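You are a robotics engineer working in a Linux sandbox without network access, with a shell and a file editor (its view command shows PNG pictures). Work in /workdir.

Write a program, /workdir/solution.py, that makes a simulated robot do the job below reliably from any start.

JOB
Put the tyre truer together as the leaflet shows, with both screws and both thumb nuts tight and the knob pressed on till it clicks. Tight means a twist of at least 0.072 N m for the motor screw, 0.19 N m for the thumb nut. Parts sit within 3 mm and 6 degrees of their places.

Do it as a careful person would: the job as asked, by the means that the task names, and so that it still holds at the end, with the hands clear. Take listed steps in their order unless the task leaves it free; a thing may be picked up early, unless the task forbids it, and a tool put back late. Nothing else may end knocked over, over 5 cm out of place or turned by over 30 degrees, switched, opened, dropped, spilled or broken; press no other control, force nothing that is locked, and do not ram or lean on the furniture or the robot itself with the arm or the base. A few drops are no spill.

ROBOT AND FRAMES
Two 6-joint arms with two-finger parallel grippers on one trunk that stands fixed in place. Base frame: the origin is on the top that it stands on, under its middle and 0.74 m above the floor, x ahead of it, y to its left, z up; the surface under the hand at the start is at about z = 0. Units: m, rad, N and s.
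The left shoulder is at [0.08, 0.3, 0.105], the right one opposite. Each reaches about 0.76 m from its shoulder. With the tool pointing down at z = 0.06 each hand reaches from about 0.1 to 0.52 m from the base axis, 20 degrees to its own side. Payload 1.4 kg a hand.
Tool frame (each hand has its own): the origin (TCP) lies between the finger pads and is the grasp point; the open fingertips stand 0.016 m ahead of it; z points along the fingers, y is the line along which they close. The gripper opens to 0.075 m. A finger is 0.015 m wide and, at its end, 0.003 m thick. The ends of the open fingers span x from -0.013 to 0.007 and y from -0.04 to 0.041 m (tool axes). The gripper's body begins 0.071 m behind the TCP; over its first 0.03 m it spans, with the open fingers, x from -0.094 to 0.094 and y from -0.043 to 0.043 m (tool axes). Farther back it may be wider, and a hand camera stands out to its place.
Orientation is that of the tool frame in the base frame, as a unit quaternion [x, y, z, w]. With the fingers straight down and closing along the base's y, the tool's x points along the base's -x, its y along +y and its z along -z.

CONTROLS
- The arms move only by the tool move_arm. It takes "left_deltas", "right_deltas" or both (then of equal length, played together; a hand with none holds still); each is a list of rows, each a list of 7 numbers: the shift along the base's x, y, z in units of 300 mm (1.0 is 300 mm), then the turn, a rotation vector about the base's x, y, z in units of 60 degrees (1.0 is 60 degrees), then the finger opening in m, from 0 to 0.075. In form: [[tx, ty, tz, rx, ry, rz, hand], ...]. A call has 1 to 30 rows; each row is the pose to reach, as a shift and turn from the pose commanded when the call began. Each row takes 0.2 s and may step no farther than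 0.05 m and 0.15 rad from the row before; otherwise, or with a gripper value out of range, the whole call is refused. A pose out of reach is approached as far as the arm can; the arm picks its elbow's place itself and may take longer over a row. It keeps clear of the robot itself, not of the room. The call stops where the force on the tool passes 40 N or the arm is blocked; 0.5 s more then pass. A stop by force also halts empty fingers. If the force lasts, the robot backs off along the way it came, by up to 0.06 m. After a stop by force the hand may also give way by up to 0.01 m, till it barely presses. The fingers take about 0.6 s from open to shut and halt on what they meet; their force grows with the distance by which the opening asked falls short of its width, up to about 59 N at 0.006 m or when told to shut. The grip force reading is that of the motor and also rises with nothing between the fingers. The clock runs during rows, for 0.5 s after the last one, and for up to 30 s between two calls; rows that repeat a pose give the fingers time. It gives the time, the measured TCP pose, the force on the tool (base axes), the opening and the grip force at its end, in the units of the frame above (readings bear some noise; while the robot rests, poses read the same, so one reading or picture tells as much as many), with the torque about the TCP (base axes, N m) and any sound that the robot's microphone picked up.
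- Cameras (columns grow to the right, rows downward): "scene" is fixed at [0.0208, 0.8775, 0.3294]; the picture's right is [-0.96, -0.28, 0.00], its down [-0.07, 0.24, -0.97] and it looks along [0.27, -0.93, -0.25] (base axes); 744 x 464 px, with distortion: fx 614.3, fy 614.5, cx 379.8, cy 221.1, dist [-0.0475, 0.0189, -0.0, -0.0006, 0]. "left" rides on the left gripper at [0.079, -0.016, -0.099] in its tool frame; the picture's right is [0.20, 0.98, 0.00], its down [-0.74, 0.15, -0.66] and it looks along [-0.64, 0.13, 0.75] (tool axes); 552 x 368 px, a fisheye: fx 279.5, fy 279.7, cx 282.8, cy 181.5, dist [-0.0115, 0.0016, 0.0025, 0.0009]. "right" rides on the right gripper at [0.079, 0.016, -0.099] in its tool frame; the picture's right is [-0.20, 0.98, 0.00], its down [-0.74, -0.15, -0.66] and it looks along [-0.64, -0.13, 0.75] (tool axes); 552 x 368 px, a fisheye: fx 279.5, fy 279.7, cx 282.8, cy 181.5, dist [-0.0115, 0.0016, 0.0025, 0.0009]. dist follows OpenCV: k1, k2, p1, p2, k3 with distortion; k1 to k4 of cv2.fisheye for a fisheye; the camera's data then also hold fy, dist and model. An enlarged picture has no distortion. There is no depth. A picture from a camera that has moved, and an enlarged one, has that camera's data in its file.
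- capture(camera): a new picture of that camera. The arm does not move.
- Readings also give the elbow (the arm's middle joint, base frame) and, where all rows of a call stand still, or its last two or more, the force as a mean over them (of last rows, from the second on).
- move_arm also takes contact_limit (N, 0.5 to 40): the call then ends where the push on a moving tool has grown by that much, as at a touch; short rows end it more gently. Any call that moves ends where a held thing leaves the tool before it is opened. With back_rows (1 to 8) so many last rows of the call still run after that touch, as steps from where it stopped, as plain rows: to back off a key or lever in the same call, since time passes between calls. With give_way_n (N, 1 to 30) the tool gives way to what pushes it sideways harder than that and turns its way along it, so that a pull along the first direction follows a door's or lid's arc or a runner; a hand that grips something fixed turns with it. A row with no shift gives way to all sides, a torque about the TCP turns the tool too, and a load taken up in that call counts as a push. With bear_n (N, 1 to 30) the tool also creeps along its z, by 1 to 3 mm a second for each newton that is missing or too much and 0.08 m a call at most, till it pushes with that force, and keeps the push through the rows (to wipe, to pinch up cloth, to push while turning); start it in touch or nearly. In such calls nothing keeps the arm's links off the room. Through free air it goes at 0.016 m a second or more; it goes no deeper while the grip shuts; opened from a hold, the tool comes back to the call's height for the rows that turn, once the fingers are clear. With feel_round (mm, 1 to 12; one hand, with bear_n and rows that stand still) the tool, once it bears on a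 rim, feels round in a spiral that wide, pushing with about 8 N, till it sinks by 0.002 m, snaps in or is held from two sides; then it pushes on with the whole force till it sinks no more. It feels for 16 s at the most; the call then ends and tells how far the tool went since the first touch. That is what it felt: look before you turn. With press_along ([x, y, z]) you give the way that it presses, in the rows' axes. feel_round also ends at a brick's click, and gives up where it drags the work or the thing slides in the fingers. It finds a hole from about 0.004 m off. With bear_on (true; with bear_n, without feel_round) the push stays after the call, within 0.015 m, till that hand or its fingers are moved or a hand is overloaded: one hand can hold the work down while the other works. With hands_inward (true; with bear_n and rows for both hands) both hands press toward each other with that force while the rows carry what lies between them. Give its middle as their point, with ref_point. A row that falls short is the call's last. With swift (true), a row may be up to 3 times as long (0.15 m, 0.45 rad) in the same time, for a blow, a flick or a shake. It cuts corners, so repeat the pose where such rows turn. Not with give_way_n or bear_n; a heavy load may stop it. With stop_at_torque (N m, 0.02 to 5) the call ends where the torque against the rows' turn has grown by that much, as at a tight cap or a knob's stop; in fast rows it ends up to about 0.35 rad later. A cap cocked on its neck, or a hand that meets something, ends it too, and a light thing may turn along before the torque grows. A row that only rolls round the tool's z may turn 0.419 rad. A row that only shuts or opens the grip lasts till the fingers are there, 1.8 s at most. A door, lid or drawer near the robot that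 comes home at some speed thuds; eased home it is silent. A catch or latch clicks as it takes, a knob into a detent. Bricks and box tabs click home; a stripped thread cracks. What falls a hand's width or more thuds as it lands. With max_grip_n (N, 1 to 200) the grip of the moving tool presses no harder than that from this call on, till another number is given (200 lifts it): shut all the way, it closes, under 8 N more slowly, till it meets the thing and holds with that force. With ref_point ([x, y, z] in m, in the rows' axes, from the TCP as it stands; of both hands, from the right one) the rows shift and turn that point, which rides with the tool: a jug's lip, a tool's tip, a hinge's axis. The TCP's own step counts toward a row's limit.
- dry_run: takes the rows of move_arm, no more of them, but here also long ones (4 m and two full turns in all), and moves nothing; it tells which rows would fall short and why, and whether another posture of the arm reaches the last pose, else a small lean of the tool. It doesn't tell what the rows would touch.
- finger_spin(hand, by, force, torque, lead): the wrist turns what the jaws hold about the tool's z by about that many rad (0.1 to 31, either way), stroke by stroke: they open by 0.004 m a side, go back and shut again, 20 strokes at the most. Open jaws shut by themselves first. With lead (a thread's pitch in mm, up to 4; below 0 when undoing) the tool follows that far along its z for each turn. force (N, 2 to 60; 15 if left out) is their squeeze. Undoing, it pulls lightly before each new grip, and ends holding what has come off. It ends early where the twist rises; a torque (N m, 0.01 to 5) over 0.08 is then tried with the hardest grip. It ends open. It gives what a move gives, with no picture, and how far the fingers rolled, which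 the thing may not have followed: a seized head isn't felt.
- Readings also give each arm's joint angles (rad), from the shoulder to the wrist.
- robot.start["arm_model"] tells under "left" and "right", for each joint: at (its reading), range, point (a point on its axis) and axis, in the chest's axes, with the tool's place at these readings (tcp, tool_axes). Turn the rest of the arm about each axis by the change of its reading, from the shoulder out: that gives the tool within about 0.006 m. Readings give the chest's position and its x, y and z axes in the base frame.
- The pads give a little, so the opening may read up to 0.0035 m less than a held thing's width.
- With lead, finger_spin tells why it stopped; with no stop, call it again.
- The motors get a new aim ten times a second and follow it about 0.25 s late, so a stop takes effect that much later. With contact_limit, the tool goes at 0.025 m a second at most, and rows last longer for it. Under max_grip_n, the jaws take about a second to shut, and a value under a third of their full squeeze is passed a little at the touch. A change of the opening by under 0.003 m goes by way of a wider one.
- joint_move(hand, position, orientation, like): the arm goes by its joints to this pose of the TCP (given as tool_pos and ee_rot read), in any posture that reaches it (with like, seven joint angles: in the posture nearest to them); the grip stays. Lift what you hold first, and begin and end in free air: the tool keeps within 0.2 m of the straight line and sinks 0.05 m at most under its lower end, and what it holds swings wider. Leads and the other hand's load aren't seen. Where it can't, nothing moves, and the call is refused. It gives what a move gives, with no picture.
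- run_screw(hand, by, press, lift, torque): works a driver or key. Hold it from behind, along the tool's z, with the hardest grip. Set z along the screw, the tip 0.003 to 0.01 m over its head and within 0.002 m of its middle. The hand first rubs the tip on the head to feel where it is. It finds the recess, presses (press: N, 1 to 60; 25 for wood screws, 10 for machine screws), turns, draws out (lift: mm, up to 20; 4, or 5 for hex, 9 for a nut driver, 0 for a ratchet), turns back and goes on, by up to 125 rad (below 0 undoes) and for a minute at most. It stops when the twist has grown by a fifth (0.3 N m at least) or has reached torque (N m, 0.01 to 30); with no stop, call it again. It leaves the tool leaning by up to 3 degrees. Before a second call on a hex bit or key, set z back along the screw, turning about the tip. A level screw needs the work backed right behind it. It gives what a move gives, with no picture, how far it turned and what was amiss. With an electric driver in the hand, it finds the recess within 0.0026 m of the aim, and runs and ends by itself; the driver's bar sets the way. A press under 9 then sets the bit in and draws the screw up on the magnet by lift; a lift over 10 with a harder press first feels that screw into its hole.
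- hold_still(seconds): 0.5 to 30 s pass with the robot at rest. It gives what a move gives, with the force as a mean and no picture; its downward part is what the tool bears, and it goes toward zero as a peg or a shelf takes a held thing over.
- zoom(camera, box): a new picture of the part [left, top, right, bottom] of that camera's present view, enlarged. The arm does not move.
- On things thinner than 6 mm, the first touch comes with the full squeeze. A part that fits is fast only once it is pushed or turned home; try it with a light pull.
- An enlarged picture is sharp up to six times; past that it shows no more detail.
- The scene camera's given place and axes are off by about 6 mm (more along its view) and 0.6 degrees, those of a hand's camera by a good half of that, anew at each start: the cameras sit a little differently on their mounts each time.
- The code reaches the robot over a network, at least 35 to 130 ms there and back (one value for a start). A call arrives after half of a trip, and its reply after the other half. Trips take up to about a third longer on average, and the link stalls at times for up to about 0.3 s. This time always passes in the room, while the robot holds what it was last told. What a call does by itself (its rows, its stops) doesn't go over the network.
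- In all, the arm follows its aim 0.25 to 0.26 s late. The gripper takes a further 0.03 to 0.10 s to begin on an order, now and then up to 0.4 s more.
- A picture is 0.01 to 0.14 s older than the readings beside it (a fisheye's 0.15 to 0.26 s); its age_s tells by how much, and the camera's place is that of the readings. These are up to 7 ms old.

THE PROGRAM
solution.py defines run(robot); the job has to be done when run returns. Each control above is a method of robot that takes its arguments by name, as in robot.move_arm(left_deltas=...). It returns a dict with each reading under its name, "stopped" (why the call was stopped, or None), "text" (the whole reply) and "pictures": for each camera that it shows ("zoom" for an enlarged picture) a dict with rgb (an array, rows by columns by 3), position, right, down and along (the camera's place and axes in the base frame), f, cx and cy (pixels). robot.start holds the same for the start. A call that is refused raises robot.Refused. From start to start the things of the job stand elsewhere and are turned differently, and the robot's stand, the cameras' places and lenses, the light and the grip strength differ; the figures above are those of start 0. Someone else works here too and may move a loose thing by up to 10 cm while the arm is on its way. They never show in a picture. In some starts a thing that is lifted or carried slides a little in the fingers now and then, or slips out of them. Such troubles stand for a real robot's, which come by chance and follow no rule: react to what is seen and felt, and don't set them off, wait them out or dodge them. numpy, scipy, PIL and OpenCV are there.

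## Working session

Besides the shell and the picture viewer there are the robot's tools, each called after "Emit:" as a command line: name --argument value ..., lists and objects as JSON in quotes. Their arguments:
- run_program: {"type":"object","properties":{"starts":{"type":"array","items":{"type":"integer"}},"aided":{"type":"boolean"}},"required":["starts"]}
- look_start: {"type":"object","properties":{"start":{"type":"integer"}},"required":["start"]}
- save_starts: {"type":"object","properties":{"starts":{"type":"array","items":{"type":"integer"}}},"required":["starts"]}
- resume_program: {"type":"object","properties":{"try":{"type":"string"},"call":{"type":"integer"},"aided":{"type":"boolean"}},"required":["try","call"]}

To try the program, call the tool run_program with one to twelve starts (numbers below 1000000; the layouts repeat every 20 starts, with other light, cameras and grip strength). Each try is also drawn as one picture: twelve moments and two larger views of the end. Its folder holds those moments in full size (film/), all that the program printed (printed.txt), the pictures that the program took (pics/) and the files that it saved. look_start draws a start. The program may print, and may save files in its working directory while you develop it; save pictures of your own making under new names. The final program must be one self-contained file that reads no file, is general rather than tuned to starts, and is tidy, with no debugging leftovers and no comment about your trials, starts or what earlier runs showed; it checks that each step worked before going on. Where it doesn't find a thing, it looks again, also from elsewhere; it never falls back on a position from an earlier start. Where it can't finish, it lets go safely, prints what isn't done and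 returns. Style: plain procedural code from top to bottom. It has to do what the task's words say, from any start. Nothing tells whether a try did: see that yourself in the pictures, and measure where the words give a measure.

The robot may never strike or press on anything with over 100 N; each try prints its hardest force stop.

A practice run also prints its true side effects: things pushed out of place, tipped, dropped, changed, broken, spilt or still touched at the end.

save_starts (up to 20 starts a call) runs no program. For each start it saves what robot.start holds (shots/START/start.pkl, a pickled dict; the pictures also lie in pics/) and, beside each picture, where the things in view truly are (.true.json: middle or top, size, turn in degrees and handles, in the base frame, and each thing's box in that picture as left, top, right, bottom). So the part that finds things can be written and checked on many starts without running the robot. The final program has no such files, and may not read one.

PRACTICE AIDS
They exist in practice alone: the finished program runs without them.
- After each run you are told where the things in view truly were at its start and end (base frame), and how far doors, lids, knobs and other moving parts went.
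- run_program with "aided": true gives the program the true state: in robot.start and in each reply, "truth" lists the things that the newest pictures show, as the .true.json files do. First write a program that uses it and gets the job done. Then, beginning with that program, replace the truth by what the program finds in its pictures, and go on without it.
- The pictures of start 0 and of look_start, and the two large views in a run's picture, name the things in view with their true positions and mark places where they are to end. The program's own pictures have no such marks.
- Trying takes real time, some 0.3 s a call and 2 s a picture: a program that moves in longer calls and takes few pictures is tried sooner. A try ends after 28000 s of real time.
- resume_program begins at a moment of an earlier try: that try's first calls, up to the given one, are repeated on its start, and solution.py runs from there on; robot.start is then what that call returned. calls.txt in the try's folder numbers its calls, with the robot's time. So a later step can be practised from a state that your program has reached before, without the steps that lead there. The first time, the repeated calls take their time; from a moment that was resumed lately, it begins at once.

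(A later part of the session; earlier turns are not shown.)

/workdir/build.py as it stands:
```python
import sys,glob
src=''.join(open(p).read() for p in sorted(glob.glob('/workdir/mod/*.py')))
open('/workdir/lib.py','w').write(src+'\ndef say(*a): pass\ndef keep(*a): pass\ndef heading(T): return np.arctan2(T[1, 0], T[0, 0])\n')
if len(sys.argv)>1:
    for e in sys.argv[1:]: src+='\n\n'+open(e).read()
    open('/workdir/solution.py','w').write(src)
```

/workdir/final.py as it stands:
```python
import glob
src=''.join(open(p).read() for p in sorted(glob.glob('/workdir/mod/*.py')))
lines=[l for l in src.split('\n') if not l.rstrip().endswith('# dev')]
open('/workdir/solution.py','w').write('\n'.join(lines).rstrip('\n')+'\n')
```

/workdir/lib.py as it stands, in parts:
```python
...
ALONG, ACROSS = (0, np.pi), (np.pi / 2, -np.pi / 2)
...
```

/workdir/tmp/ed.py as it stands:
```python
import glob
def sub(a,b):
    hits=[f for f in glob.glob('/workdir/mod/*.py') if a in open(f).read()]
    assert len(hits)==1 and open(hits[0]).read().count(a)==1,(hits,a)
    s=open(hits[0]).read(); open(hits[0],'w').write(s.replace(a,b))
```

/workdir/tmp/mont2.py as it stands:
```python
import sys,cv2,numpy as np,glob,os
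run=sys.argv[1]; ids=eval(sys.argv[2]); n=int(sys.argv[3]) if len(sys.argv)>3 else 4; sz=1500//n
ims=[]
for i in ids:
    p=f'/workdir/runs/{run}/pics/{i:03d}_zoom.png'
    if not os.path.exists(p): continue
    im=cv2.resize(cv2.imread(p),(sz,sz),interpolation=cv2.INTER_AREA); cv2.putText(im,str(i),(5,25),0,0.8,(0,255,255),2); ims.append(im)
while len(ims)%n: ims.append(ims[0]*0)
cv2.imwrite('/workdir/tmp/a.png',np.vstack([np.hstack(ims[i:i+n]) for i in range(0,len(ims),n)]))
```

View /workdir/runs/056_start223/film.png

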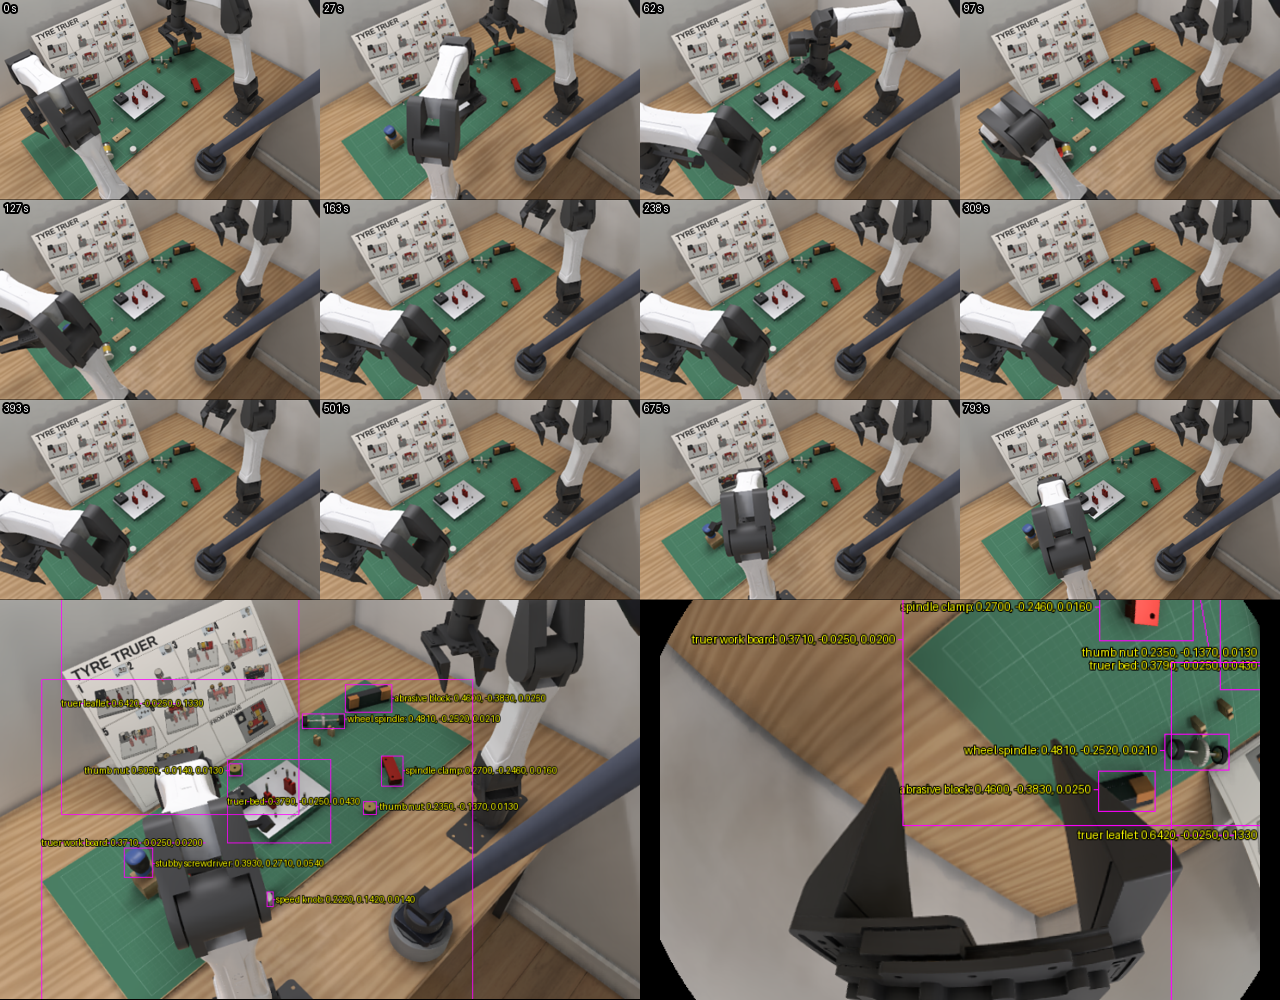

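```bash
cd /workdir/tmp && python - <<'EOF'
from ed import sub
sub("[ACROSS[lean > 0]], [lean], 0, 0, 'raise') for lean in (0.75, 0.9, -0.65, -0.78)]", "[ACROSS[1]], [lean], 0, 0, 'raise') for lean in (0.75, 0.9)]")
EOF
cd .. && python build.py && cd tmp && timeout 100 python cov6.py 'range(0,20,2)' 4; ls ../runs/056_start223/pics | grep png | sort -n | sed -n '30,46p;66,76p;92,100p' | tr '\n' ' '; grep -n "slip\b\|tips\|NOFIX\|no fix" ../runs/056_start223/log.txt | head
```

```text
 0 X(0.392,0.221,-145 41) X(0.479,0.234,-112 49) l32l28l1 X(0.422,0.251,-179 50) 1s
 2 X(0.458,0.147,-63 56) l28r1 l32l28r1 l32l28r1 3s
 4 X(0.458,-0.041,78 9) X(0.477,0.033,-89 48) l32l28r0 r29r0 2s
 6 l32l29r1 l32l29r1 l32l29r1 l31l29r1 4s
 8 X(0.154,0.147,-160 33) l28l1 l29r3 l29r3 2s
10 X(0.419,0.295,-45 3) l32l29r1 l32l29r1 l29r1 3s
12 l32l28r1 l32l28r1 l29r1 l28r1 3s
14 l29r1 l29r1 l31r28r1 l32r28r1 4s
16 X(0.141,-0.047,-145 30) r29r1 l29r1 l29r1 2s
18 l29r1 r32r29r1 r29r1 X(0.268,0.148,-131 6) 2s
10 of 40
061_zoom.png 064_zoom.png 065_zoom.png 067_zoom.png 072_zoom.png 073_zoom.png 075_zoom.png 078_zoom.png 079_zoom.png 081_zoom.png 082_zoom.png 085_zoom.png 086_zoom.png 088_zoom.png 089_zoom.png 092_zoom.png 093_zoom.png 145_zoom.png 148_zoom.png 150_zoom.png 156_zoom.png 157_zoom.png 160_zoom.png 162_zoom.png 163_zoom.png 169_zoom.png 171_zoom.png 173_zoom.png 211_zoom.png 213_zoom.png 215_zoom.png 217_zoom.png 222_zoom.png 223_zoom.png 225_zoom.png 227_zoom.png 228_zoom.png 12:67 tips [[-2.23  2.58  2.55]
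28:130 tips [[0.62 1.23 0.66]
33:133 slip [0. 0. 0.]
```

```bash
cd /workdir && python tmp/mont2.py 056_start223 '[72,73,75,78,79,92,93,156,157,160,162,163,222,223,225,227,228]' 6; sed -n '/PLAN motor left 7/,/TROUBLE/p' runs/056_start223/log.txt
```

```text
362 PLAN motor left 7 stage [256.17  17.23   6.  ] t 212.6
366   travel left z 0.08 to [272.24 211.68  73.9 ] t 221.1
370     look motor [-0.43 -0.32  0.   -0.   -0.    2.42] 0.75 True
375     line up [-10.9   -0.78  -2.93  -9.39 -14.11   5.47]
382     look motor [-2.25 -0.84  0.    0.    0.    6.37] 0.19 True
382 TROUBLE the motor is not where it was
```

View /workdir/tmp/a.png

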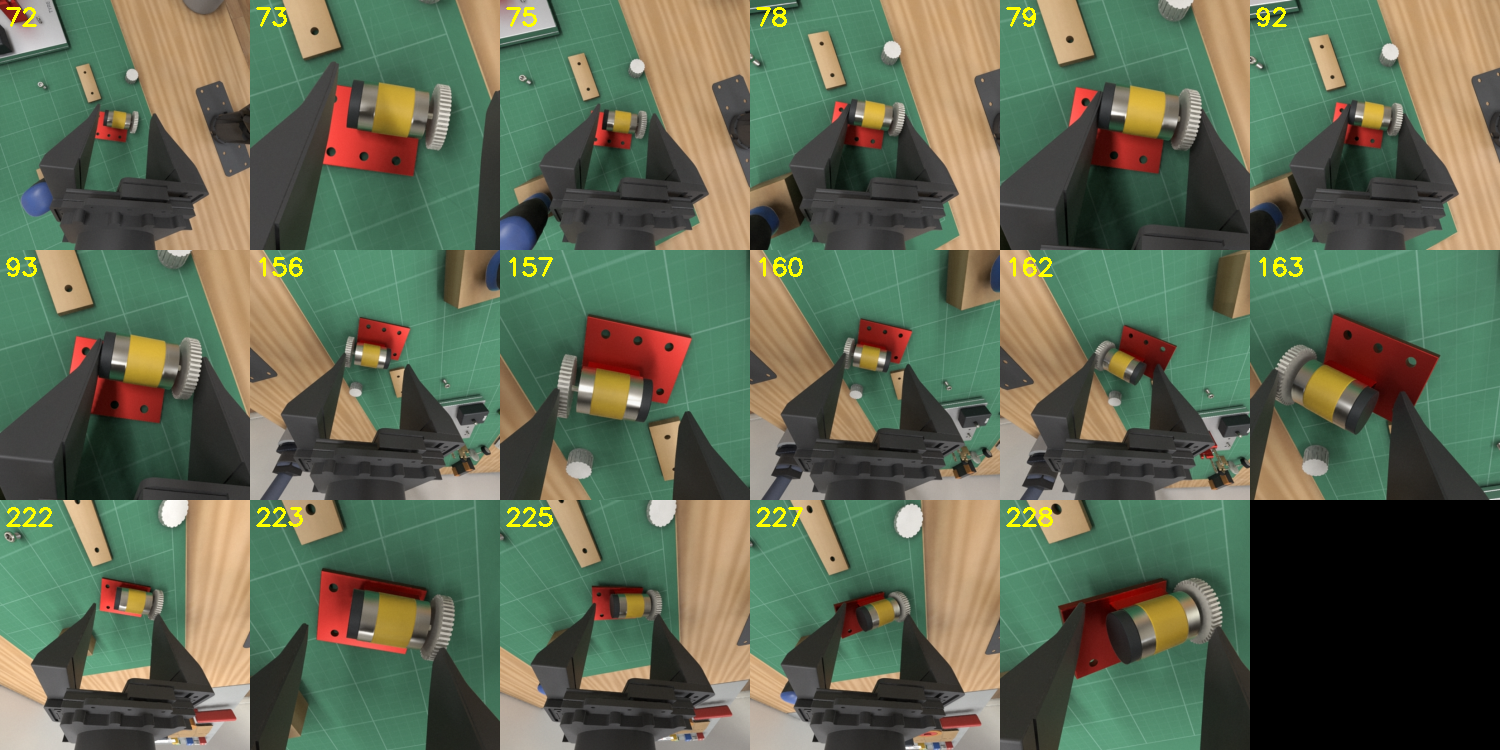

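```bash
cd /workdir && python final.py && python -m py_compile solution.py && wc -l solution.py && awk 'length>130' solution.py | wc -l && diff tmp/final_053.py solution.py
```

```text
1945 solution.py
0
776c776
< FALLEN = {'screw': [ry(1.37)], 'nut': [ry(0.57), ry(np.pi / 2), ry(np.pi)]}
---
> FALLEN = {'screw': [ry(1.37)], 'motor': [ry(0.04) @ rx(1.45)], 'nut': [ry(0.57), ry(np.pi / 2), ry(np.pi)]}
1010c1010
<     """Whether nothing can be holding the part aslant: no board's edge and no other thing."""
---
>     """Whether the part can't be aslant: it doesn't rock, and no board's edge and no other thing holds it up."""
1012,1013c1012,1013
<     edge = off_board(P)
<     return kind != 'spindle' and (edge.max() < -0.002 or edge.min() > 0.002) and room(P, obstacles(others)) > 0.003
---
>     edge, rocks = off_board(P), kind == 'spindle' or (kind == 'motor' and tilt(O) > 0.3)
>     return not rocks and (edge.max() < -0.002 or edge.min() > 0.002) and room(P, obstacles(others)) > 0.003
1101c1101,1103
<     + [grasp(28, (-12, -29, 26), 5, [yaw], [lean], 0.5) for yaw in ALONG for lean in LEANS],
---
>     + [grasp(28, (-12, -29, 26), 5, [yaw], [lean], 0.5) for yaw in ALONG for lean in LEANS]
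>     + [grasp(53.3, (-14.65, -29, 26), 5.6, [ACROSS[1]], [lean], 0, 0, 'raise') for lean in (0.75, 0.9)]
>     + [grasp(53.3, (-14.65, -29, 26), 5.6, [ACROSS[1]], [lean], 0, 0, 'shift') for lean in (1.1, 1.3, 1.5)],
1200,1201c1202,1203
< # Tilts at which a fallen part may be put down when no hand can stand it up in one go.
< HALFWAY = {'screw': (1.37,), 'nut': (0.57, np.pi / 2, 1.82)}
---
> # How a fallen part may be put down when no hand can stand it up in one go.
> HALFWAY = dict(FALLEN, nut=[ry(0.57), ry(np.pi / 2), ry(1.82)])
1253,1255c1255,1257
<         for angle in HALFWAY.get(kind, ()):
<             if takes and best[0] == np.inf and tilt(O) - angle < 1.4:
<                 best = by_way_of_mat(kind, ry(angle), takes, dict.fromkeys(ways(kind, 'raise'), (0.5,)), near)
---
>         for R in HALFWAY.get(kind, ()):
>             if takes and best[0] == np.inf and tilt(O) - tilt(R) < 1.4:
>                 best = by_way_of_mat(kind, R, takes, dict.fromkeys(ways(kind, 'raise'), (0.5,)), near)
```

```bash
cd /workdir && cp solution.py tmp/final_057.py && rm -rf mod_v11 && cp -r mod mod_v11
```

```text
(no output)
```

Emit:
run_program --starts '[149,150,151,152,154,155,156,158,159,160,161,173]'

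```text
start 149: the program ran to its end; ended at 1855 s after 1061 calls; force stops 0; side effects: none; picture: runs/057_start149/film.png
truly, at the start (base frame, m): truer motor middle [0.416, 0.141, 0.027], turned 16.0 degrees; wheel spindle middle [0.17, -0.156, 0.021], turned 57.0 degrees; spindle clamp middle [0.359, -0.443, 0.016], turned 22.0 degrees; abrasive block middle [0.376, -0.363, 0.025], turned 168.0 degrees; motor screw middle [0.425, -0.067, 0.014], turned -137.0 degrees; thumb nut middle [0.192, -0.02, 0.013], turned -106.0 degrees; thumb nut middle [0.18, -0.329, 0.013], turned -86.0 degrees; speed knob middle [0.2, 0.148, 0.014], turned -17.0 degrees; stubby screwdriver middle [0.339, 0.221, 0.054], turned 76.0 degrees; truer bed middle [0.328, -0.075, 0.043], turned -90.0 degrees; truer work board middle [0.32, -0.075, 0.02], turned -90.0 degrees; truer leaflet middle [0.592, -0.075, 0.133], turned -90.0 degrees
truly, at the end (base frame, m): truer motor middle [0.361, -0.108, 0.043], turned -90.0 degrees; wheel spindle middle [0.317, -0.075, 0.048], turned -90.0 degrees; spindle clamp middle [0.321, -0.075, 0.063], turned -90.0 degrees; abrasive block middle [0.292, -0.075, 0.041], turned -90.0 degrees; motor screw middle [0.379, -0.092, 0.023], turned 17.0 degrees; motor screw middle [0.379, -0.132, 0.023], turned 133.0 degrees; thumb nut middle [0.326, -0.048, 0.08], turned 8.0 degrees; thumb nut middle [0.326, -0.1, 0.08], turned -100.0 degrees; speed knob middle [0.366, -0.017, 0.05], turned 44.0 degrees; stubby screwdriver middle [0.337, 0.221, 0.054], turned 23.0 degrees; truer bed middle [0.327, -0.074, 0.043], turned -90.0 degrees; truer work board middle [0.32, -0.075, 0.02], turned -90.0 degrees; red tape gun middle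 [0.149, 0.742, 0.029], turned 2.0 degrees
The screw is tight at about 0.23 N m.
The screw is tight at about 0.19 N m.
The nut is tight at about 0.33 N m.
Setback with the nut: the nut slipped in the fingers.
Setback with the nut: the nut is not where it was.
Setback with the nut: the arm was stopped on its way.
Setback with the nut: the fingers did not get round the nut.
The nut is tight at about 0.34 N m.

start 150: the program ran to its end; ended at 1692 s after 894 calls; force stops 0; side effects: none; picture: runs/057_start150/film.png
truly, at the start (base frame, m): truer motor middle [0.421, 0.266, 0.027], turned 174.0 degrees; wheel spindle middle [0.138, -0.076, 0.016], turned 25.0 degrees; spindle clamp middle [0.274, -0.36, 0.016], turned 123.0 degrees; abrasive block middle [0.425, -0.261, 0.025], turned -147.0 degrees; motor screw middle [0.473, -0.062, 0.014], turned -179.0 degrees; motor screw middle [0.327, 0.224, 0.014], turned -11.0 degrees; thumb nut middle [0.236, -0.223, 0.013], turned -114.0 degrees; thumb nut middle [0.202, -0.157, 0.013], turned 103.0 degrees; speed knob middle [0.349, 0.178, 0.014], turned -90.0 degrees; stubby screwdriver middle [0.339, 0.321, 0.054], turned 76.0 degrees; truer bed middle [0.328, 0.025, 0.043], turned -90.0 degrees; truer work board middle [0.32, 0.025, 0.02], turned -90.0 degrees; truer leaflet middle [0.592, 0.025, 0.133], turned -90.0 degrees
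truly, at the end (base frame, m): truer motor middle [0.361, -0.008, 0.043], turned -89.0 degrees; wheel spindle middle [0.317, 0.025, 0.048], turned -90.0 degrees; spindle clamp middle [0.321, 0.026, 0.063], turned -91.0 degrees; abrasive block middle [0.292, 0.025, 0.041], turned -90.0 degrees; motor screw middle [0.379, -0.032, 0.023], turned 55.0 degrees; motor screw middle [0.38, 0.008, 0.023], turned -32.0 degrees; thumb nut middle [0.327, 0.0, 0.08], turned -82.0 degrees; thumb nut middle [0.327, 0.052, 0.08], turned 112.0 degrees; speed knob middle [0.367, 0.083, 0.05], turned -165.0 degrees; stubby screwdriver middle [0.337, 0.322, 0.054], turned 23.0 degrees; truer work board middle [0.32, 0.025, 0.02], turned -90.0 degrees; truer bed middle [0.328, 0.026, 0.043], turned -90.0 degrees
The screw is tight at about 0.25 N m.
Setback with the screw: the screw is not where it was.
The screw is tight at about 0.17 N m.
Setback with the nut: the nut slipped in the fingers.
The nut is tight at about 0.27 N m.
The nut is tight at about 0.34 N m.

start 151: the program ran to its end; ended at 1401 s after 774 calls; force stops 0; side effects: none; picture: runs/057_start151/film.png
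truly, at the start (base frame, m): truer motor middle [0.402, 0.222, 0.027], turned -4.0 degrees; wheel spindle middle [0.383, -0.226, 0.021], turned -46.0 degrees; spindle clamp middle [0.285, -0.253, 0.016], turned -63.0 degrees; abrasive block middle [0.506, -0.254, 0.025], turned -76.0 degrees; motor screw middle [0.386, 0.269, 0.014], turned -155.0 degrees; motor screw middle [0.268, 0.004, 0.014], turned 133.0 degrees; thumb nut middle [0.395, -0.334, 0.013], turned 95.0 degrees; thumb nut middle [0.262, 0.071, 0.013], turned 165.0 degrees; speed knob middle [0.244, 0.151, 0.014], turned 46.0 degrees; stubby screwdriver middle [0.389, 0.371, 0.054], turned 76.0 degrees; truer bed middle [0.378, 0.075, 0.043], turned -90.0 degrees; truer work board middle [0.37, 0.075, 0.02], turned -90.0 degrees; truer leaflet middle [0.647, 0.06, 0.133], turned -89.0 degrees
truly, at the end (base frame, m): truer motor middle [0.409, 0.042, 0.043], turned -90.0 degrees; wheel spindle middle [0.367, 0.076, 0.048], turned -92.0 degrees; spindle clamp middle [0.371, 0.076, 0.063], turned -92.0 degrees; abrasive block middle [0.342, 0.077, 0.041], turned -91.0 degrees; motor screw middle [0.428, 0.017, 0.023], turned -116.0 degrees; motor screw middle [0.429, 0.057, 0.023], turned 117.0 degrees; thumb nut middle [0.376, 0.05, 0.08], turned -15.0 degrees; thumb nut middle [0.377, 0.102, 0.08], turned -2.0 degrees; speed knob middle [0.418, 0.132, 0.05], turned -46.0 degrees; stubby screwdriver middle [0.388, 0.371, 0.054], turned 23.0 degrees; truer work board middle [0.37, 0.075, 0.02], turned -90.0 degrees; truer bed middle [0.377, 0.076, 0.043], turned -91.0 degrees
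The screw is tight at about 0.17 N m.
The screw is tight at about 0.11 N m.
The nut is tight at about 0.35 N m.
The nut is tight at about 0.39 N m.

start 152: the program ran to its end; ended at 1481 s after 798 calls; force stops 0; side effects: none; picture: runs/057_start152/film.png
truly, at the start (base frame, m): truer motor middle [0.222, 0.071, 0.027], turned -136.0 degrees; wheel spindle middle [0.485, -0.228, 0.021], turned 104.0 degrees; spindle clamp middle [0.211, -0.165, 0.013], turned -170.0 degrees; abrasive block middle [0.396, -0.403, 0.025], turned -173.0 degrees; motor screw middle [0.318, 0.256, 0.014], turned -86.0 degrees; motor screw middle [0.474, 0.174, 0.014], turned 98.0 degrees; thumb nut middle [0.228, -0.263, 0.013], turned 111.0 degrees; thumb nut middle [0.26, -0.065, 0.013], turned -118.0 degrees; speed knob middle [0.322, 0.185, 0.014], turned 127.0 degrees; stubby screwdriver middle [0.389, 0.271, 0.054], turned 76.0 degrees; truer bed middle [0.378, -0.025, 0.043], turned -90.0 degrees; truer work board middle [0.37, -0.025, 0.02], turned -90.0 degrees; truer leaflet middle [0.642, -0.025, 0.133], turned -90.0 degrees
truly, at the end (base frame, m): truer motor middle [0.412, -0.057, 0.043], turned -89.0 degrees; wheel spindle middle [0.369, -0.024, 0.048], turned 90.0 degrees; spindle clamp middle [0.373, -0.024, 0.063], turned -91.0 degrees; abrasive block middle [0.344, -0.023, 0.041], turned -90.0 degrees; motor screw middle [0.431, -0.082, 0.023], turned 83.0 degrees; motor screw middle [0.431, -0.042, 0.023], turned -104.0 degrees; thumb nut middle [0.378, -0.05, 0.08], turned -23.0 degrees; thumb nut middle [0.378, 0.002, 0.08], turned -141.0 degrees; speed knob middle [0.419, 0.033, 0.05], turned -68.0 degrees; stubby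 screwdriver middle [0.387, 0.271, 0.054], turned 23.0 degrees; red tape gun middle [0.199, 0.792, 0.029], turned 2.0 degrees; truer bed middle [0.379, -0.024, 0.043], turned -90.0 degrees; truer work board middle [0.37, -0.025, 0.02], turned -90.0 degrees
The screw is tight at about 0.23 N m.
The screw is tight at about 0.16 N m.
The nut is tight at about 0.30 N m.
Setback with the nut: the nut is not where it was.
The nut is tight at about 0.36 N m.

start 154: the program ran to its end; ended at 1401 s after 746 calls; force stops 0; side effects: none; picture: runs/057_start154/film.png
truly, at the start (base frame, m): truer motor middle [0.333, 0.23, 0.027], turned -101.0 degrees; wheel spindle middle [0.34, -0.14, 0.021], turned 178.0 degrees; spindle clamp middle [0.258, -0.318, 0.016], turned 84.0 degrees; abrasive block middle [0.404, -0.368, 0.025], turned 43.0 degrees; motor screw middle [0.298, 0.156, 0.014], turned -111.0 degrees; motor screw middle [0.242, 0.065, 0.014], turned 114.0 degrees; thumb nut middle [0.286, -0.257, 0.013], turned 5.0 degrees; thumb nut middle [0.115, 0.058, 0.007], turned -11.0 degrees; speed knob middle [0.416, 0.306, 0.014], turned -177.0 degrees; stubby screwdriver middle [0.339, 0.321, 0.054], turned 76.0 degrees; truer bed middle [0.328, 0.025, 0.043], turned -90.0 degrees; truer work board middle [0.32, 0.025, 0.02], turned -90.0 degrees; truer leaflet middle [0.592, 0.025, 0.133], turned -90.0 degrees
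truly, at the end (base frame, m): truer motor middle [0.36, -0.009, 0.043], turned -89.0 degrees; wheel spindle middle [0.317, 0.025, 0.048], turned 90.0 degrees; spindle clamp middle [0.185, -0.302, 0.016], turned 94.0 degrees; abrasive block middle [0.404, -0.367, 0.025], turned 43.0 degrees; motor screw middle [0.379, 0.007, 0.023], turned 49.0 degrees; motor screw middle [0.379, -0.033, 0.023], turned -167.0 degrees; thumb nut middle [0.286, -0.257, 0.013], turned 5.0 degrees; thumb nut middle [0.115, 0.058, 0.007], turned -11.0 degrees; speed knob middle [0.367, 0.082, 0.05], turned 48.0 degrees; stubby screwdriver middle [0.338, 0.321, 0.054], turned 31.0 degrees; truer work board middle [0.32, 0.025, 0.02], turned -90.0 degrees; truer bed middle [0.327, 0.025, 0.043], turned -90.0 degrees
Setback with the motor: the motor slipped in the fingers.
The screw is tight at about 0.25 N m.
The screw is tight at about 0.18 N m.
Setback with the clamp: the clamp is not where it was.
Setback with the clamp: the arm was stopped on its way.
Setback with the clamp: the arm was stopped on its way.
Setback with the clamp: the arm was stopped on its way.
Setback with the clamp: a pose is out of reach.
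Setback with the clamp: a pose is out of reach.
Not done: clamp, nut, nut, block (a pose is out of reach).

start 155: the program ran to its end; ended at 1470 s after 796 calls; force stops 0; side effects: none; picture: runs/057_start155/film.png
truly, at the start (base frame, m): truer motor middle [0.291, 0.284, 0.027], turned -133.0 degrees; wheel spindle middle [0.383, -0.402, 0.021], turned 74.0 degrees; spindle clamp middle [0.261, -0.036, 0.016], turned -119.0 degrees; abrasive block middle [0.353, -0.306, 0.025], turned 159.0 degrees; motor screw middle [0.241, -0.197, 0.014], turned 30.0 degrees; motor screw middle [0.225, 0.244, 0.014], turned -161.0 degrees; thumb nut middle [0.465, -0.281, 0.013], turned -169.0 degrees; thumb nut middle [0.342, -0.159, 0.013], turned 92.0 degrees; speed knob middle [0.496, 0.221, 0.014], turned 13.0 degrees; stubby screwdriver middle [0.389, 0.271, 0.054], turned 76.0 degrees; truer bed middle [0.378, -0.025, 0.043], turned -90.0 degrees; truer work board middle [0.37, -0.025, 0.02], turned -90.0 degrees; truer leaflet middle [0.642, -0.025, 0.133], turned -90.0 degrees
truly, at the end (base frame, m): truer motor middle [0.409, -0.059, 0.043], turned -90.0 degrees; wheel spindle middle [0.366, -0.025, 0.048], turned 89.0 degrees; spindle clamp middle [0.37, -0.025, 0.063], turned -91.0 degrees; abrasive block middle [0.341, -0.025, 0.041], turned -91.0 degrees; motor screw middle [0.428, -0.044, 0.023], turned 37.0 degrees; motor screw middle [0.427, -0.084, 0.023], turned 17.0 degrees; thumb nut middle [0.376, 0.001, 0.08], turned -172.0 degrees; thumb nut middle [0.375, -0.051, 0.08], turned -12.0 degrees; speed knob middle [0.416, 0.031, 0.05], turned 27.0 degrees; stubby screwdriver middle [0.387, 0.271, 0.054],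 turned 23.0 degrees; red tape gun middle [0.199, 0.792, 0.029], turned 2.0 degrees; truer bed middle [0.376, -0.025, 0.043], turned -91.0 degrees; truer work board middle [0.37, -0.025, 0.02], turned -90.0 degrees
The screw is tight at about 0.23 N m.
The screw is tight at about 0.24 N m.
The nut is tight at about 0.40 N m.
The nut is tight at about 0.40 N m.

start 156: the program ran to its end; ended at 1487 s after 795 calls; force stops 0; side effects: none; picture: runs/057_start156/film.png
truly, at the start (base frame, m): truer motor middle [0.2, 0.018, 0.027], turned -78.0 degrees; wheel spindle middle [0.47, -0.225, 0.021], turned 143.0 degrees; spindle clamp middle [0.19, -0.109, 0.01], turned -87.0 degrees; abrasive block middle [0.455, -0.333, 0.025], turned 53.0 degrees; motor screw middle [0.307, 0.241, 0.014], turned -106.0 degrees; motor screw middle [0.515, -0.077, 0.014], turned -119.0 degrees; thumb nut middle [0.249, -0.319, 0.013], turned 46.0 degrees; thumb nut middle [0.28, -0.246, 0.013], turned -170.0 degrees; speed knob middle [0.45, 0.208, 0.014], turned 12.0 degrees; stubby screwdriver middle [0.389, 0.221, 0.054], turned 76.0 degrees; truer bed middle [0.378, -0.075, 0.043], turned -90.0 degrees; truer work board middle [0.37, -0.075, 0.02], turned -90.0 degrees; truer leaflet middle [0.642, -0.075, 0.133], turned -90.0 degrees
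truly, at the end (base frame, m): truer motor middle [0.409, -0.108, 0.043], turned -89.0 degrees; wheel spindle middle [0.366, -0.074, 0.048], turned 90.0 degrees; spindle clamp middle [0.37, -0.074, 0.063], turned -90.0 degrees; abrasive block middle [0.341, -0.074, 0.041], turned -90.0 degrees; motor screw middle [0.428, -0.132, 0.023], turned 21.0 degrees; motor screw middle [0.428, -0.092, 0.023], turned -133.0 degrees; thumb nut middle [0.376, -0.048, 0.08], turned 40.0 degrees; thumb nut middle [0.375, -0.1, 0.08], turned -69.0 degrees; speed knob middle [0.416, -0.017, 0.05], turned 161.0 degrees; stubby screwdriver middle [0.387, 0.221, 0.054], turned 23.0 degrees; truer bed middle [0.376, -0.074, 0.043], turned -90.0 degrees; truer work board middle [0.37, -0.075, 0.02], turned -90.0 degrees; red tape gun middle [0.199, 0.742, 0.029], turned 2.0 degrees
Setback with the screw: the screw is not where it was.
The screw is tight at about 0.21 N m.
The screw is tight at about 0.21 N m.
The nut is tight at about 0.31 N m.
The nut is tight at about 0.30 N m.

start 158: the program ran to its end; ended at 1516 s after 799 calls; force stops 0; side effects: none; picture: runs/057_start158/film.png
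truly, at the start (base frame, m): truer motor middle [0.222, 0.086, 0.027], turned -5.0 degrees; wheel spindle middle [0.367, -0.393, 0.021], turned 22.0 degrees; spindle clamp middle [0.218, -0.176, 0.013], turned -160.0 degrees; abrasive block middle [0.275, -0.327, 0.025], turned 96.0 degrees; motor screw middle [0.352, 0.086, 0.014], turned -12.0 degrees; motor screw middle [0.198, -0.053, 0.008], turned -1.0 degrees; thumb nut middle [0.365, 0.13, 0.013], turned -162.0 degrees; thumb nut middle [0.242, -0.245, 0.013], turned 178.0 degrees; speed knob middle [0.267, 0.157, 0.014], turned 57.0 degrees; stubby screwdriver middle [0.388, 0.271, 0.054], turned 64.0 degrees; truer bed middle [0.378, -0.025, 0.043], turned -90.0 degrees; truer work board middle [0.37, -0.025, 0.02], turned -90.0 degrees; truer leaflet middle [0.642, -0.025, 0.133], turned -90.0 degrees
truly, at the end (base frame, m): truer motor middle [0.409, -0.059, 0.043], turned -89.0 degrees; wheel spindle middle [0.366, -0.024, 0.048], turned 90.0 degrees; spindle clamp middle [0.37, -0.025, 0.063], turned -90.0 degrees; abrasive block middle [0.341, -0.025, 0.041], turned -91.0 degrees; motor screw middle [0.428, -0.043, 0.023], turned 75.0 degrees; motor screw middle [0.428, -0.083, 0.023], turned -110.0 degrees; thumb nut middle [0.375, -0.051, 0.08], turned 139.0 degrees; thumb nut middle [0.375, 0.001, 0.08], turned -62.0 degrees; speed knob middle [0.416, 0.032, 0.05], turned 132.0 degrees; stubby screwdriver middle [0.387, 0.272, 0.054], turned 24.0 degrees; red tape gun middle [0.199, 0.792, 0.029], turned 2.0 degrees; truer work board middle [0.37, -0.025, 0.02], turned -90.0 degrees
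The screw is tight at about 0.14 N m.
The screw is tight at about 0.13 N m.
The nut is tight at about 0.41 N m.
The nut is tight at about 0.30 N m.

start 159: the program ran to its end; ended at 1533 s after 835 calls; force stops 0; side effects: none; picture: runs/057_start159/film.png
truly, at the start (base frame, m): truer motor middle [0.434, 0.184, 0.027], turned -16.0 degrees; wheel spindle middle [0.412, -0.225, 0.021], turned 32.0 degrees; spindle clamp middle [0.228, -0.041, 0.016], turned 94.0 degrees; abrasive block middle [0.172, -0.213, 0.025], turned -95.0 degrees; thumb nut middle [0.335, -0.211, 0.013], turned 113.0 degrees; thumb nut middle [0.294, -0.096, 0.013], turned -178.0 degrees; speed knob middle [0.446, 0.031, 0.014], turned 171.0 degrees; stubby screwdriver middle [0.339, 0.321, 0.054], turned 76.0 degrees; truer bed middle [0.328, 0.025, 0.043], turned -90.0 degrees; truer work board middle [0.32, 0.025, 0.02], turned -90.0 degrees; truer leaflet middle [0.592, 0.025, 0.133], turned -90.0 degrees
truly, at the end (base frame, m): truer motor middle [0.36, -0.008, 0.043], turned -89.0 degrees; wheel spindle middle [0.317, 0.027, 0.048], turned 89.0 degrees; spindle clamp middle [0.322, 0.026, 0.063], turned -91.0 degrees; abrasive block middle [0.292, 0.027, 0.041], turned -91.0 degrees; motor screw middle [0.38, 0.008, 0.023], turned -42.0 degrees; thumb nut middle [0.326, 0.0, 0.08], turned 113.0 degrees; thumb nut middle [0.327, 0.052, 0.08], turned 15.0 degrees; speed knob middle [0.368, 0.083, 0.05], turned 6.0 degrees; stubby screwdriver middle [0.337, 0.321, 0.054], turned 23.0 degrees; truer work board middle [0.32, 0.025, 0.02], turned -90.0 degrees; truer bed middle [0.328, 0.026, 0.043], turned -91.0 degrees
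The screw is tight at about 0.24 N m.
The screw is tight at about 0.18 N m.
The nut is tight at about 0.29 N m.
The nut is tight at about 0.32 N m.
Setback with the block: the block is not where it was.

start 160: the program ran to its end; ended at 1427 s after 792 calls; force stops 0; side effects: none; picture: runs/057_start160/film.png
truly, at the start (base frame, m): truer motor middle [0.389, 0.254, 0.027], turned 161.0 degrees; wheel spindle middle [0.475, -0.292, 0.021], turned -177.0 degrees; spindle clamp middle [0.195, 0.158, 0.013], turned 172.0 degrees; abrasive block middle [0.274, -0.212, 0.025], turned -9.0 degrees; motor screw middle [0.464, 0.151, 0.014], turned 57.0 degrees; motor screw middle [0.291, 0.353, 0.014], turned 135.0 degrees; thumb nut middle [0.357, -0.308, 0.013], turned -19.0 degrees; thumb nut middle [0.458, -0.184, 0.013], turned -9.0 degrees; speed knob middle [0.255, 0.203, 0.014], turned -146.0 degrees; stubby screwdriver middle [0.389, 0.371, 0.054], turned 76.0 degrees; truer bed middle [0.378, 0.075, 0.043], turned -90.0 degrees; truer work board middle [0.37, 0.075, 0.02], turned -90.0 degrees; truer leaflet middle [0.645, 0.058, 0.133], turned -91.0 degrees
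truly, at the end (base frame, m): truer motor middle [0.408, 0.042, 0.043], turned -89.0 degrees; wheel spindle middle [0.365, 0.076, 0.048], turned 89.0 degrees; spindle clamp middle [0.369, 0.075, 0.063], turned -90.0 degrees; abrasive block middle [0.34, 0.076, 0.041], turned -90.0 degrees; motor screw middle [0.427, 0.057, 0.023], turned -53.0 degrees; motor screw middle [0.427, 0.017, 0.023], turned 114.0 degrees; thumb nut middle [0.375, 0.102, 0.08], turned -18.0 degrees; thumb nut middle [0.374, 0.05, 0.08], turned -145.0 degrees; speed knob middle [0.415, 0.132, 0.05], turned 78.0 degrees; stubby screwdriver middle [0.387, 0.371, 0.054], turned 23.0 degrees; truer work board middle [0.37, 0.075, 0.02], turned -90.0 degrees; truer bed middle [0.376, 0.076, 0.043], turned -91.0 degrees
The screw is tight at about 0.16 N m.
The screw is tight at about 0.18 N m.
The nut is tight at about 0.39 N m.
The nut is tight at about 0.41 N m.

start 161: the program ran to its end; ended at 1444 s after 843 calls; force stops 0; side effects: none; picture: runs/057_start161/film.png
truly, at the start (base frame, m): truer motor middle [0.424, 0.092, 0.027], turned -116.0 degrees; wheel spindle middle [0.434, -0.346, 0.021], turned 173.0 degrees; spindle clamp middle [0.434, -0.229, 0.016], turned -99.0 degrees; abrasive block middle [0.218, -0.372, 0.025], turned -63.0 degrees; motor screw middle [0.26, 0.244, 0.014], turned 44.0 degrees; thumb nut middle [0.206, -0.012, 0.013], turned 77.0 degrees; thumb nut middle [0.343, -0.348, 0.013], turned 126.0 degrees; speed knob middle [0.167, -0.086, 0.014], turned -151.0 degrees; stubby screwdriver middle [0.339, 0.221, 0.054], turned 76.0 degrees; truer bed middle [0.328, -0.075, 0.043], turned -90.0 degrees; truer work board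 middle [0.32, -0.075, 0.02], turned -90.0 degrees; truer leaflet middle [0.592, -0.075, 0.133], turned -90.0 degrees
truly, at the end (base frame, m): truer motor middle [0.381, -0.095, 0.051], turned -54.0 degrees; wheel spindle middle [0.434, -0.343, 0.021], turned 174.0 degrees; spindle clamp middle [0.434, -0.229, 0.016], turned -99.0 degrees; abrasive block middle [0.218, -0.372, 0.025], turned -63.0 degrees; motor screw middle [0.26, 0.244, 0.014], turned 44.0 degrees; thumb nut middle [0.206, -0.012, 0.013], turned 77.0 degrees; thumb nut middle [0.343, -0.348, 0.013], turned 127.0 degrees; speed knob middle [0.367, -0.018, 0.05], turned 150.0 degrees; stubby screwdriver middle [0.339, 0.221, 0.054], turned 75.0 degrees; truer bed middle [0.328, -0.075, 0.043], turned -90.0 degrees; truer work board middle [0.32, -0.075, 0.02], turned -90.0 degrees; red tape gun middle [0.149, 0.742, 0.029], turned 2.0 degrees
Setback with the motor: the motor slipped in the fingers.
Setback with the motor: a motor was not found.
Setback with the motor: a motor was not found.
Setback with the motor: a motor was not found.
Setback with the motor: a motor was not found.
Setback with the motor: a motor was not found.
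Not done: motor, screw, screw, spindle, clamp, nut, nut, block (a motor was not found).

start 173: the program ran to its end; ended at 1651 s after 868 calls; force stops 0; side effects: none; picture: runs/057_start173/film.png
truly, at the start (base frame, m): truer motor middle [0.217, 0.25, 0.027], turned 30.0 degrees; wheel spindle middle [0.25, -0.383, 0.021], turned -92.0 degrees; spindle clamp middle [0.259, -0.245, 0.016], turned -90.0 degrees; abrasive block middle [0.324, -0.492, 0.025], turned -129.0 degrees; motor screw middle [0.198, 0.076, 0.014], turned 177.0 degrees; motor screw middle [0.464, 0.111, 0.014], turned -5.0 degrees; thumb nut middle [0.347, -0.405, 0.013], turned 49.0 degrees; thumb nut middle [0.146, 0.028, 0.009], turned -41.0 degrees; speed knob middle [0.165, -0.148, 0.014], turned 84.0 degrees; stubby screwdriver middle [0.339, 0.221, 0.054], turned 76.0 degrees; truer bed middle [0.328, -0.075, 0.043], turned -90.0 degrees; truer work board middle [0.32, -0.075, 0.02], turned -90.0 degrees; truer leaflet middle [0.595, -0.101, 0.133], turned -91.0 degrees
truly, at the end (base frame, m): truer motor middle [0.357, -0.11, 0.043], turned -90.0 degrees; wheel spindle middle [0.315, -0.075, 0.048], turned -91.0 degrees; spindle clamp middle [0.319, -0.076, 0.063], turned -91.0 degrees; abrasive block middle [0.289, -0.075, 0.041], turned -91.0 degrees; motor screw middle [0.376, -0.135, 0.023], turned -85.0 degrees; motor screw middle [0.377, -0.095, 0.023], turned -79.0 degrees; thumb nut middle [0.325, -0.05, 0.08], turned 141.0 degrees; thumb nut middle [0.324, -0.102, 0.08], turned 80.0 degrees; speed knob middle [0.365, -0.019, 0.05], turned -170.0 degrees; stubby screwdriver middle [0.337, 0.221, 0.054], turned 23.0 degrees;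 truer bed middle [0.325, -0.076, 0.043], turned -91.0 degrees; truer work board middle [0.32, -0.075, 0.02], turned -90.0 degrees; red tape gun middle [0.149, 0.742, 0.029], turned 2.0 degrees
The screw is tight at about 0.16 N m.
The screw is tight at about 0.17 N m.
The nut is tight at about 0.31 N m.
Setback with the nut: the nut is not where it was.
The nut is tight at about 0.41 N m.
```

```bash
cd /workdir; for d in runs/057_start*; do echo $d $(stat -c %y $d/calls.txt | cut -c12-19) $(ls -tr $d/pics | head -1 | xargs -I{} stat -c %y $d/pics/{} | cut -c12-19) $(ls -t $d/pics | head -1 | xargs -I{} stat -c %y $d/pics/{} | cut -c12-19); done; tail -n 130 runs/057_start154/calls.txt | cut -c1-220
```

```text
runs/057_start149 00:00:00 00:00:00 00:00:00
runs/057_start150 00:00:00 00:00:00 00:00:00
runs/057_start151 00:00:00 00:00:00 00:00:00
runs/057_start152 00:00:00 00:00:00 00:00:00
runs/057_start154 00:00:00 00:00:00 00:00:00
runs/057_start155 00:00:00 00:00:00 00:00:00
runs/057_start156 00:00:00 00:00:00 00:00:00
runs/057_start158 00:00:00 00:00:00 00:00:00
runs/057_start159 00:00:00 00:00:00 00:00:00
runs/057_start160 00:00:00 00:00:00 00:00:00
runs/057_start161 00:00:00 00:00:00 00:00:00
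runs/057_start173 00:00:00 00:00:00 00:00:00
617 1166.4 s move_arm
618 1166.7 s zoom
619 1169.6 s move_arm
620 1169.7 s zoom
621 1172.2 s move_arm
622 1172.3 s zoom
623 1175.6 s move_arm
624 1179.0 s move_arm
625 1179.1 s zoom
626 1181.1 s move_arm
627 1181.2 s zoom
628 1184.1 s move_arm
629 1184.2 s zoom
630 1185.5 s move_arm
631 1185.6 s zoom
632 1187.3 s move_arm
633 1187.4 s zoom
634 1194.2 s move_arm
635 1196.6 s move_arm
636 1196.7 s zoom
637 1198.6 s move_arm
638 1198.7 s zoom
639 1200.6 s move_arm
640 1200.7 s zoom
641 1203.0 s move_arm
642 1203.1 s zoom
643 1206.0 s move_arm
644 1206.1 s zoom
645 1208.7 s move_arm
646 1208.7 s zoom
647 1211.9 s move_arm
648 1234.0 s move_arm
649 1235.2 s move_arm
650 1239.0 s move_arm
651 1241.7 s move_arm
652 1241.7 s zoom
653 1243.7 s move_arm
654 1243.8 s zoom
655 1246.7 s move_arm
656 1246.8 s zoom
657 1248.3 s move_arm
658 1248.4 s zoom
659 1250.3 s move_arm
660 1250.4 s zoom
661 1257.1 s move_arm
662 1259.1 s move_arm
663 1259.2 s zoom
664 1261.1 s move_arm
665 1261.2 s zoom
666 1263.3 s move_arm
667 1263.4 s zoom
668 1265.5 s move_arm
669 1265.6 s zoom
670 1268.6 s move_arm
671 1268.7 s zoom
672 1271.2 s move_arm
673 1271.3 s zoom
674 1274.7 s move_arm
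675 1278.1 s move_arm
676 1278.2 s zoom
677 1280.1 s move_arm
678 1280.2 s zoom
679 1283.2 s move_arm
680 1283.2 s zoom
681 1284.5 s move_arm
682 1284.6 s zoom
683 1286.4 s move_arm
684 1286.4 s zoom
685 1293.2 s move_arm
686 1295.4 s move_arm
687 1295.5 s zoom
688 1297.5 s move_arm
689 1297.6 s zoom
690 1299.7 s move_arm
691 1299.8 s zoom
692 1301.9 s move_arm
693 1302.0 s zoom
694 1304.9 s move_arm
695 1305.0 s zoom
696 1307.7 s move_arm
697 1307.8 s zoom
698 1310.9 s move_arm
699 1331.5 s move_arm
700 1331.6 s zoom
701 1333.5 s move_arm
702 1333.6 s zoom
703 1336.5 s move_arm
704 1336.6 s zoom
705 1338.1 s move_arm
706 1338.2 s zoom
707 1340.1 s move_arm
708 1340.2 s zoom
709 1346.9 s move_arm
710 1349.0 s move_arm
711 1349.1 s zoom
712 1351.0 s move_arm
713 1351.1 s zoom
714 1353.2 s move_arm
715 1353.3 s zoom
716 1355.5 s move_arm
717 1355.5 s zoom
718 1358.4 s move_arm
719 1358.5 s zoom
720 1361.1 s move_arm
721 1361.1 s zoom
722 1364.5 s move_arm
723 1368.2 s move_arm
724 1368.3 s zoom
725 1370.2 s move_arm
726 1370.3 s zoom
727 1373.2 s move_arm
728 1373.3 s zoom
729 1374.6 s move_arm
730 1374.7 s zoom
731 1376.5 s move_arm
732 1376.6 s zoom
733 1383.3 s move_arm
734 1385.5 s move_arm
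735 1385.6 s zoom
736 1387.5 s move_arm
737 1387.6 s zoom
738 1389.7 s move_arm
739 1389.8 s zoom
740 1391.9 s move_arm
741 1392.0 s zoom
742 1394.9 s move_arm
743 1395.0 s zoom
744 1397.5 s move_arm
745 1397.6 s zoom
746 1400.7 s move_arm
```

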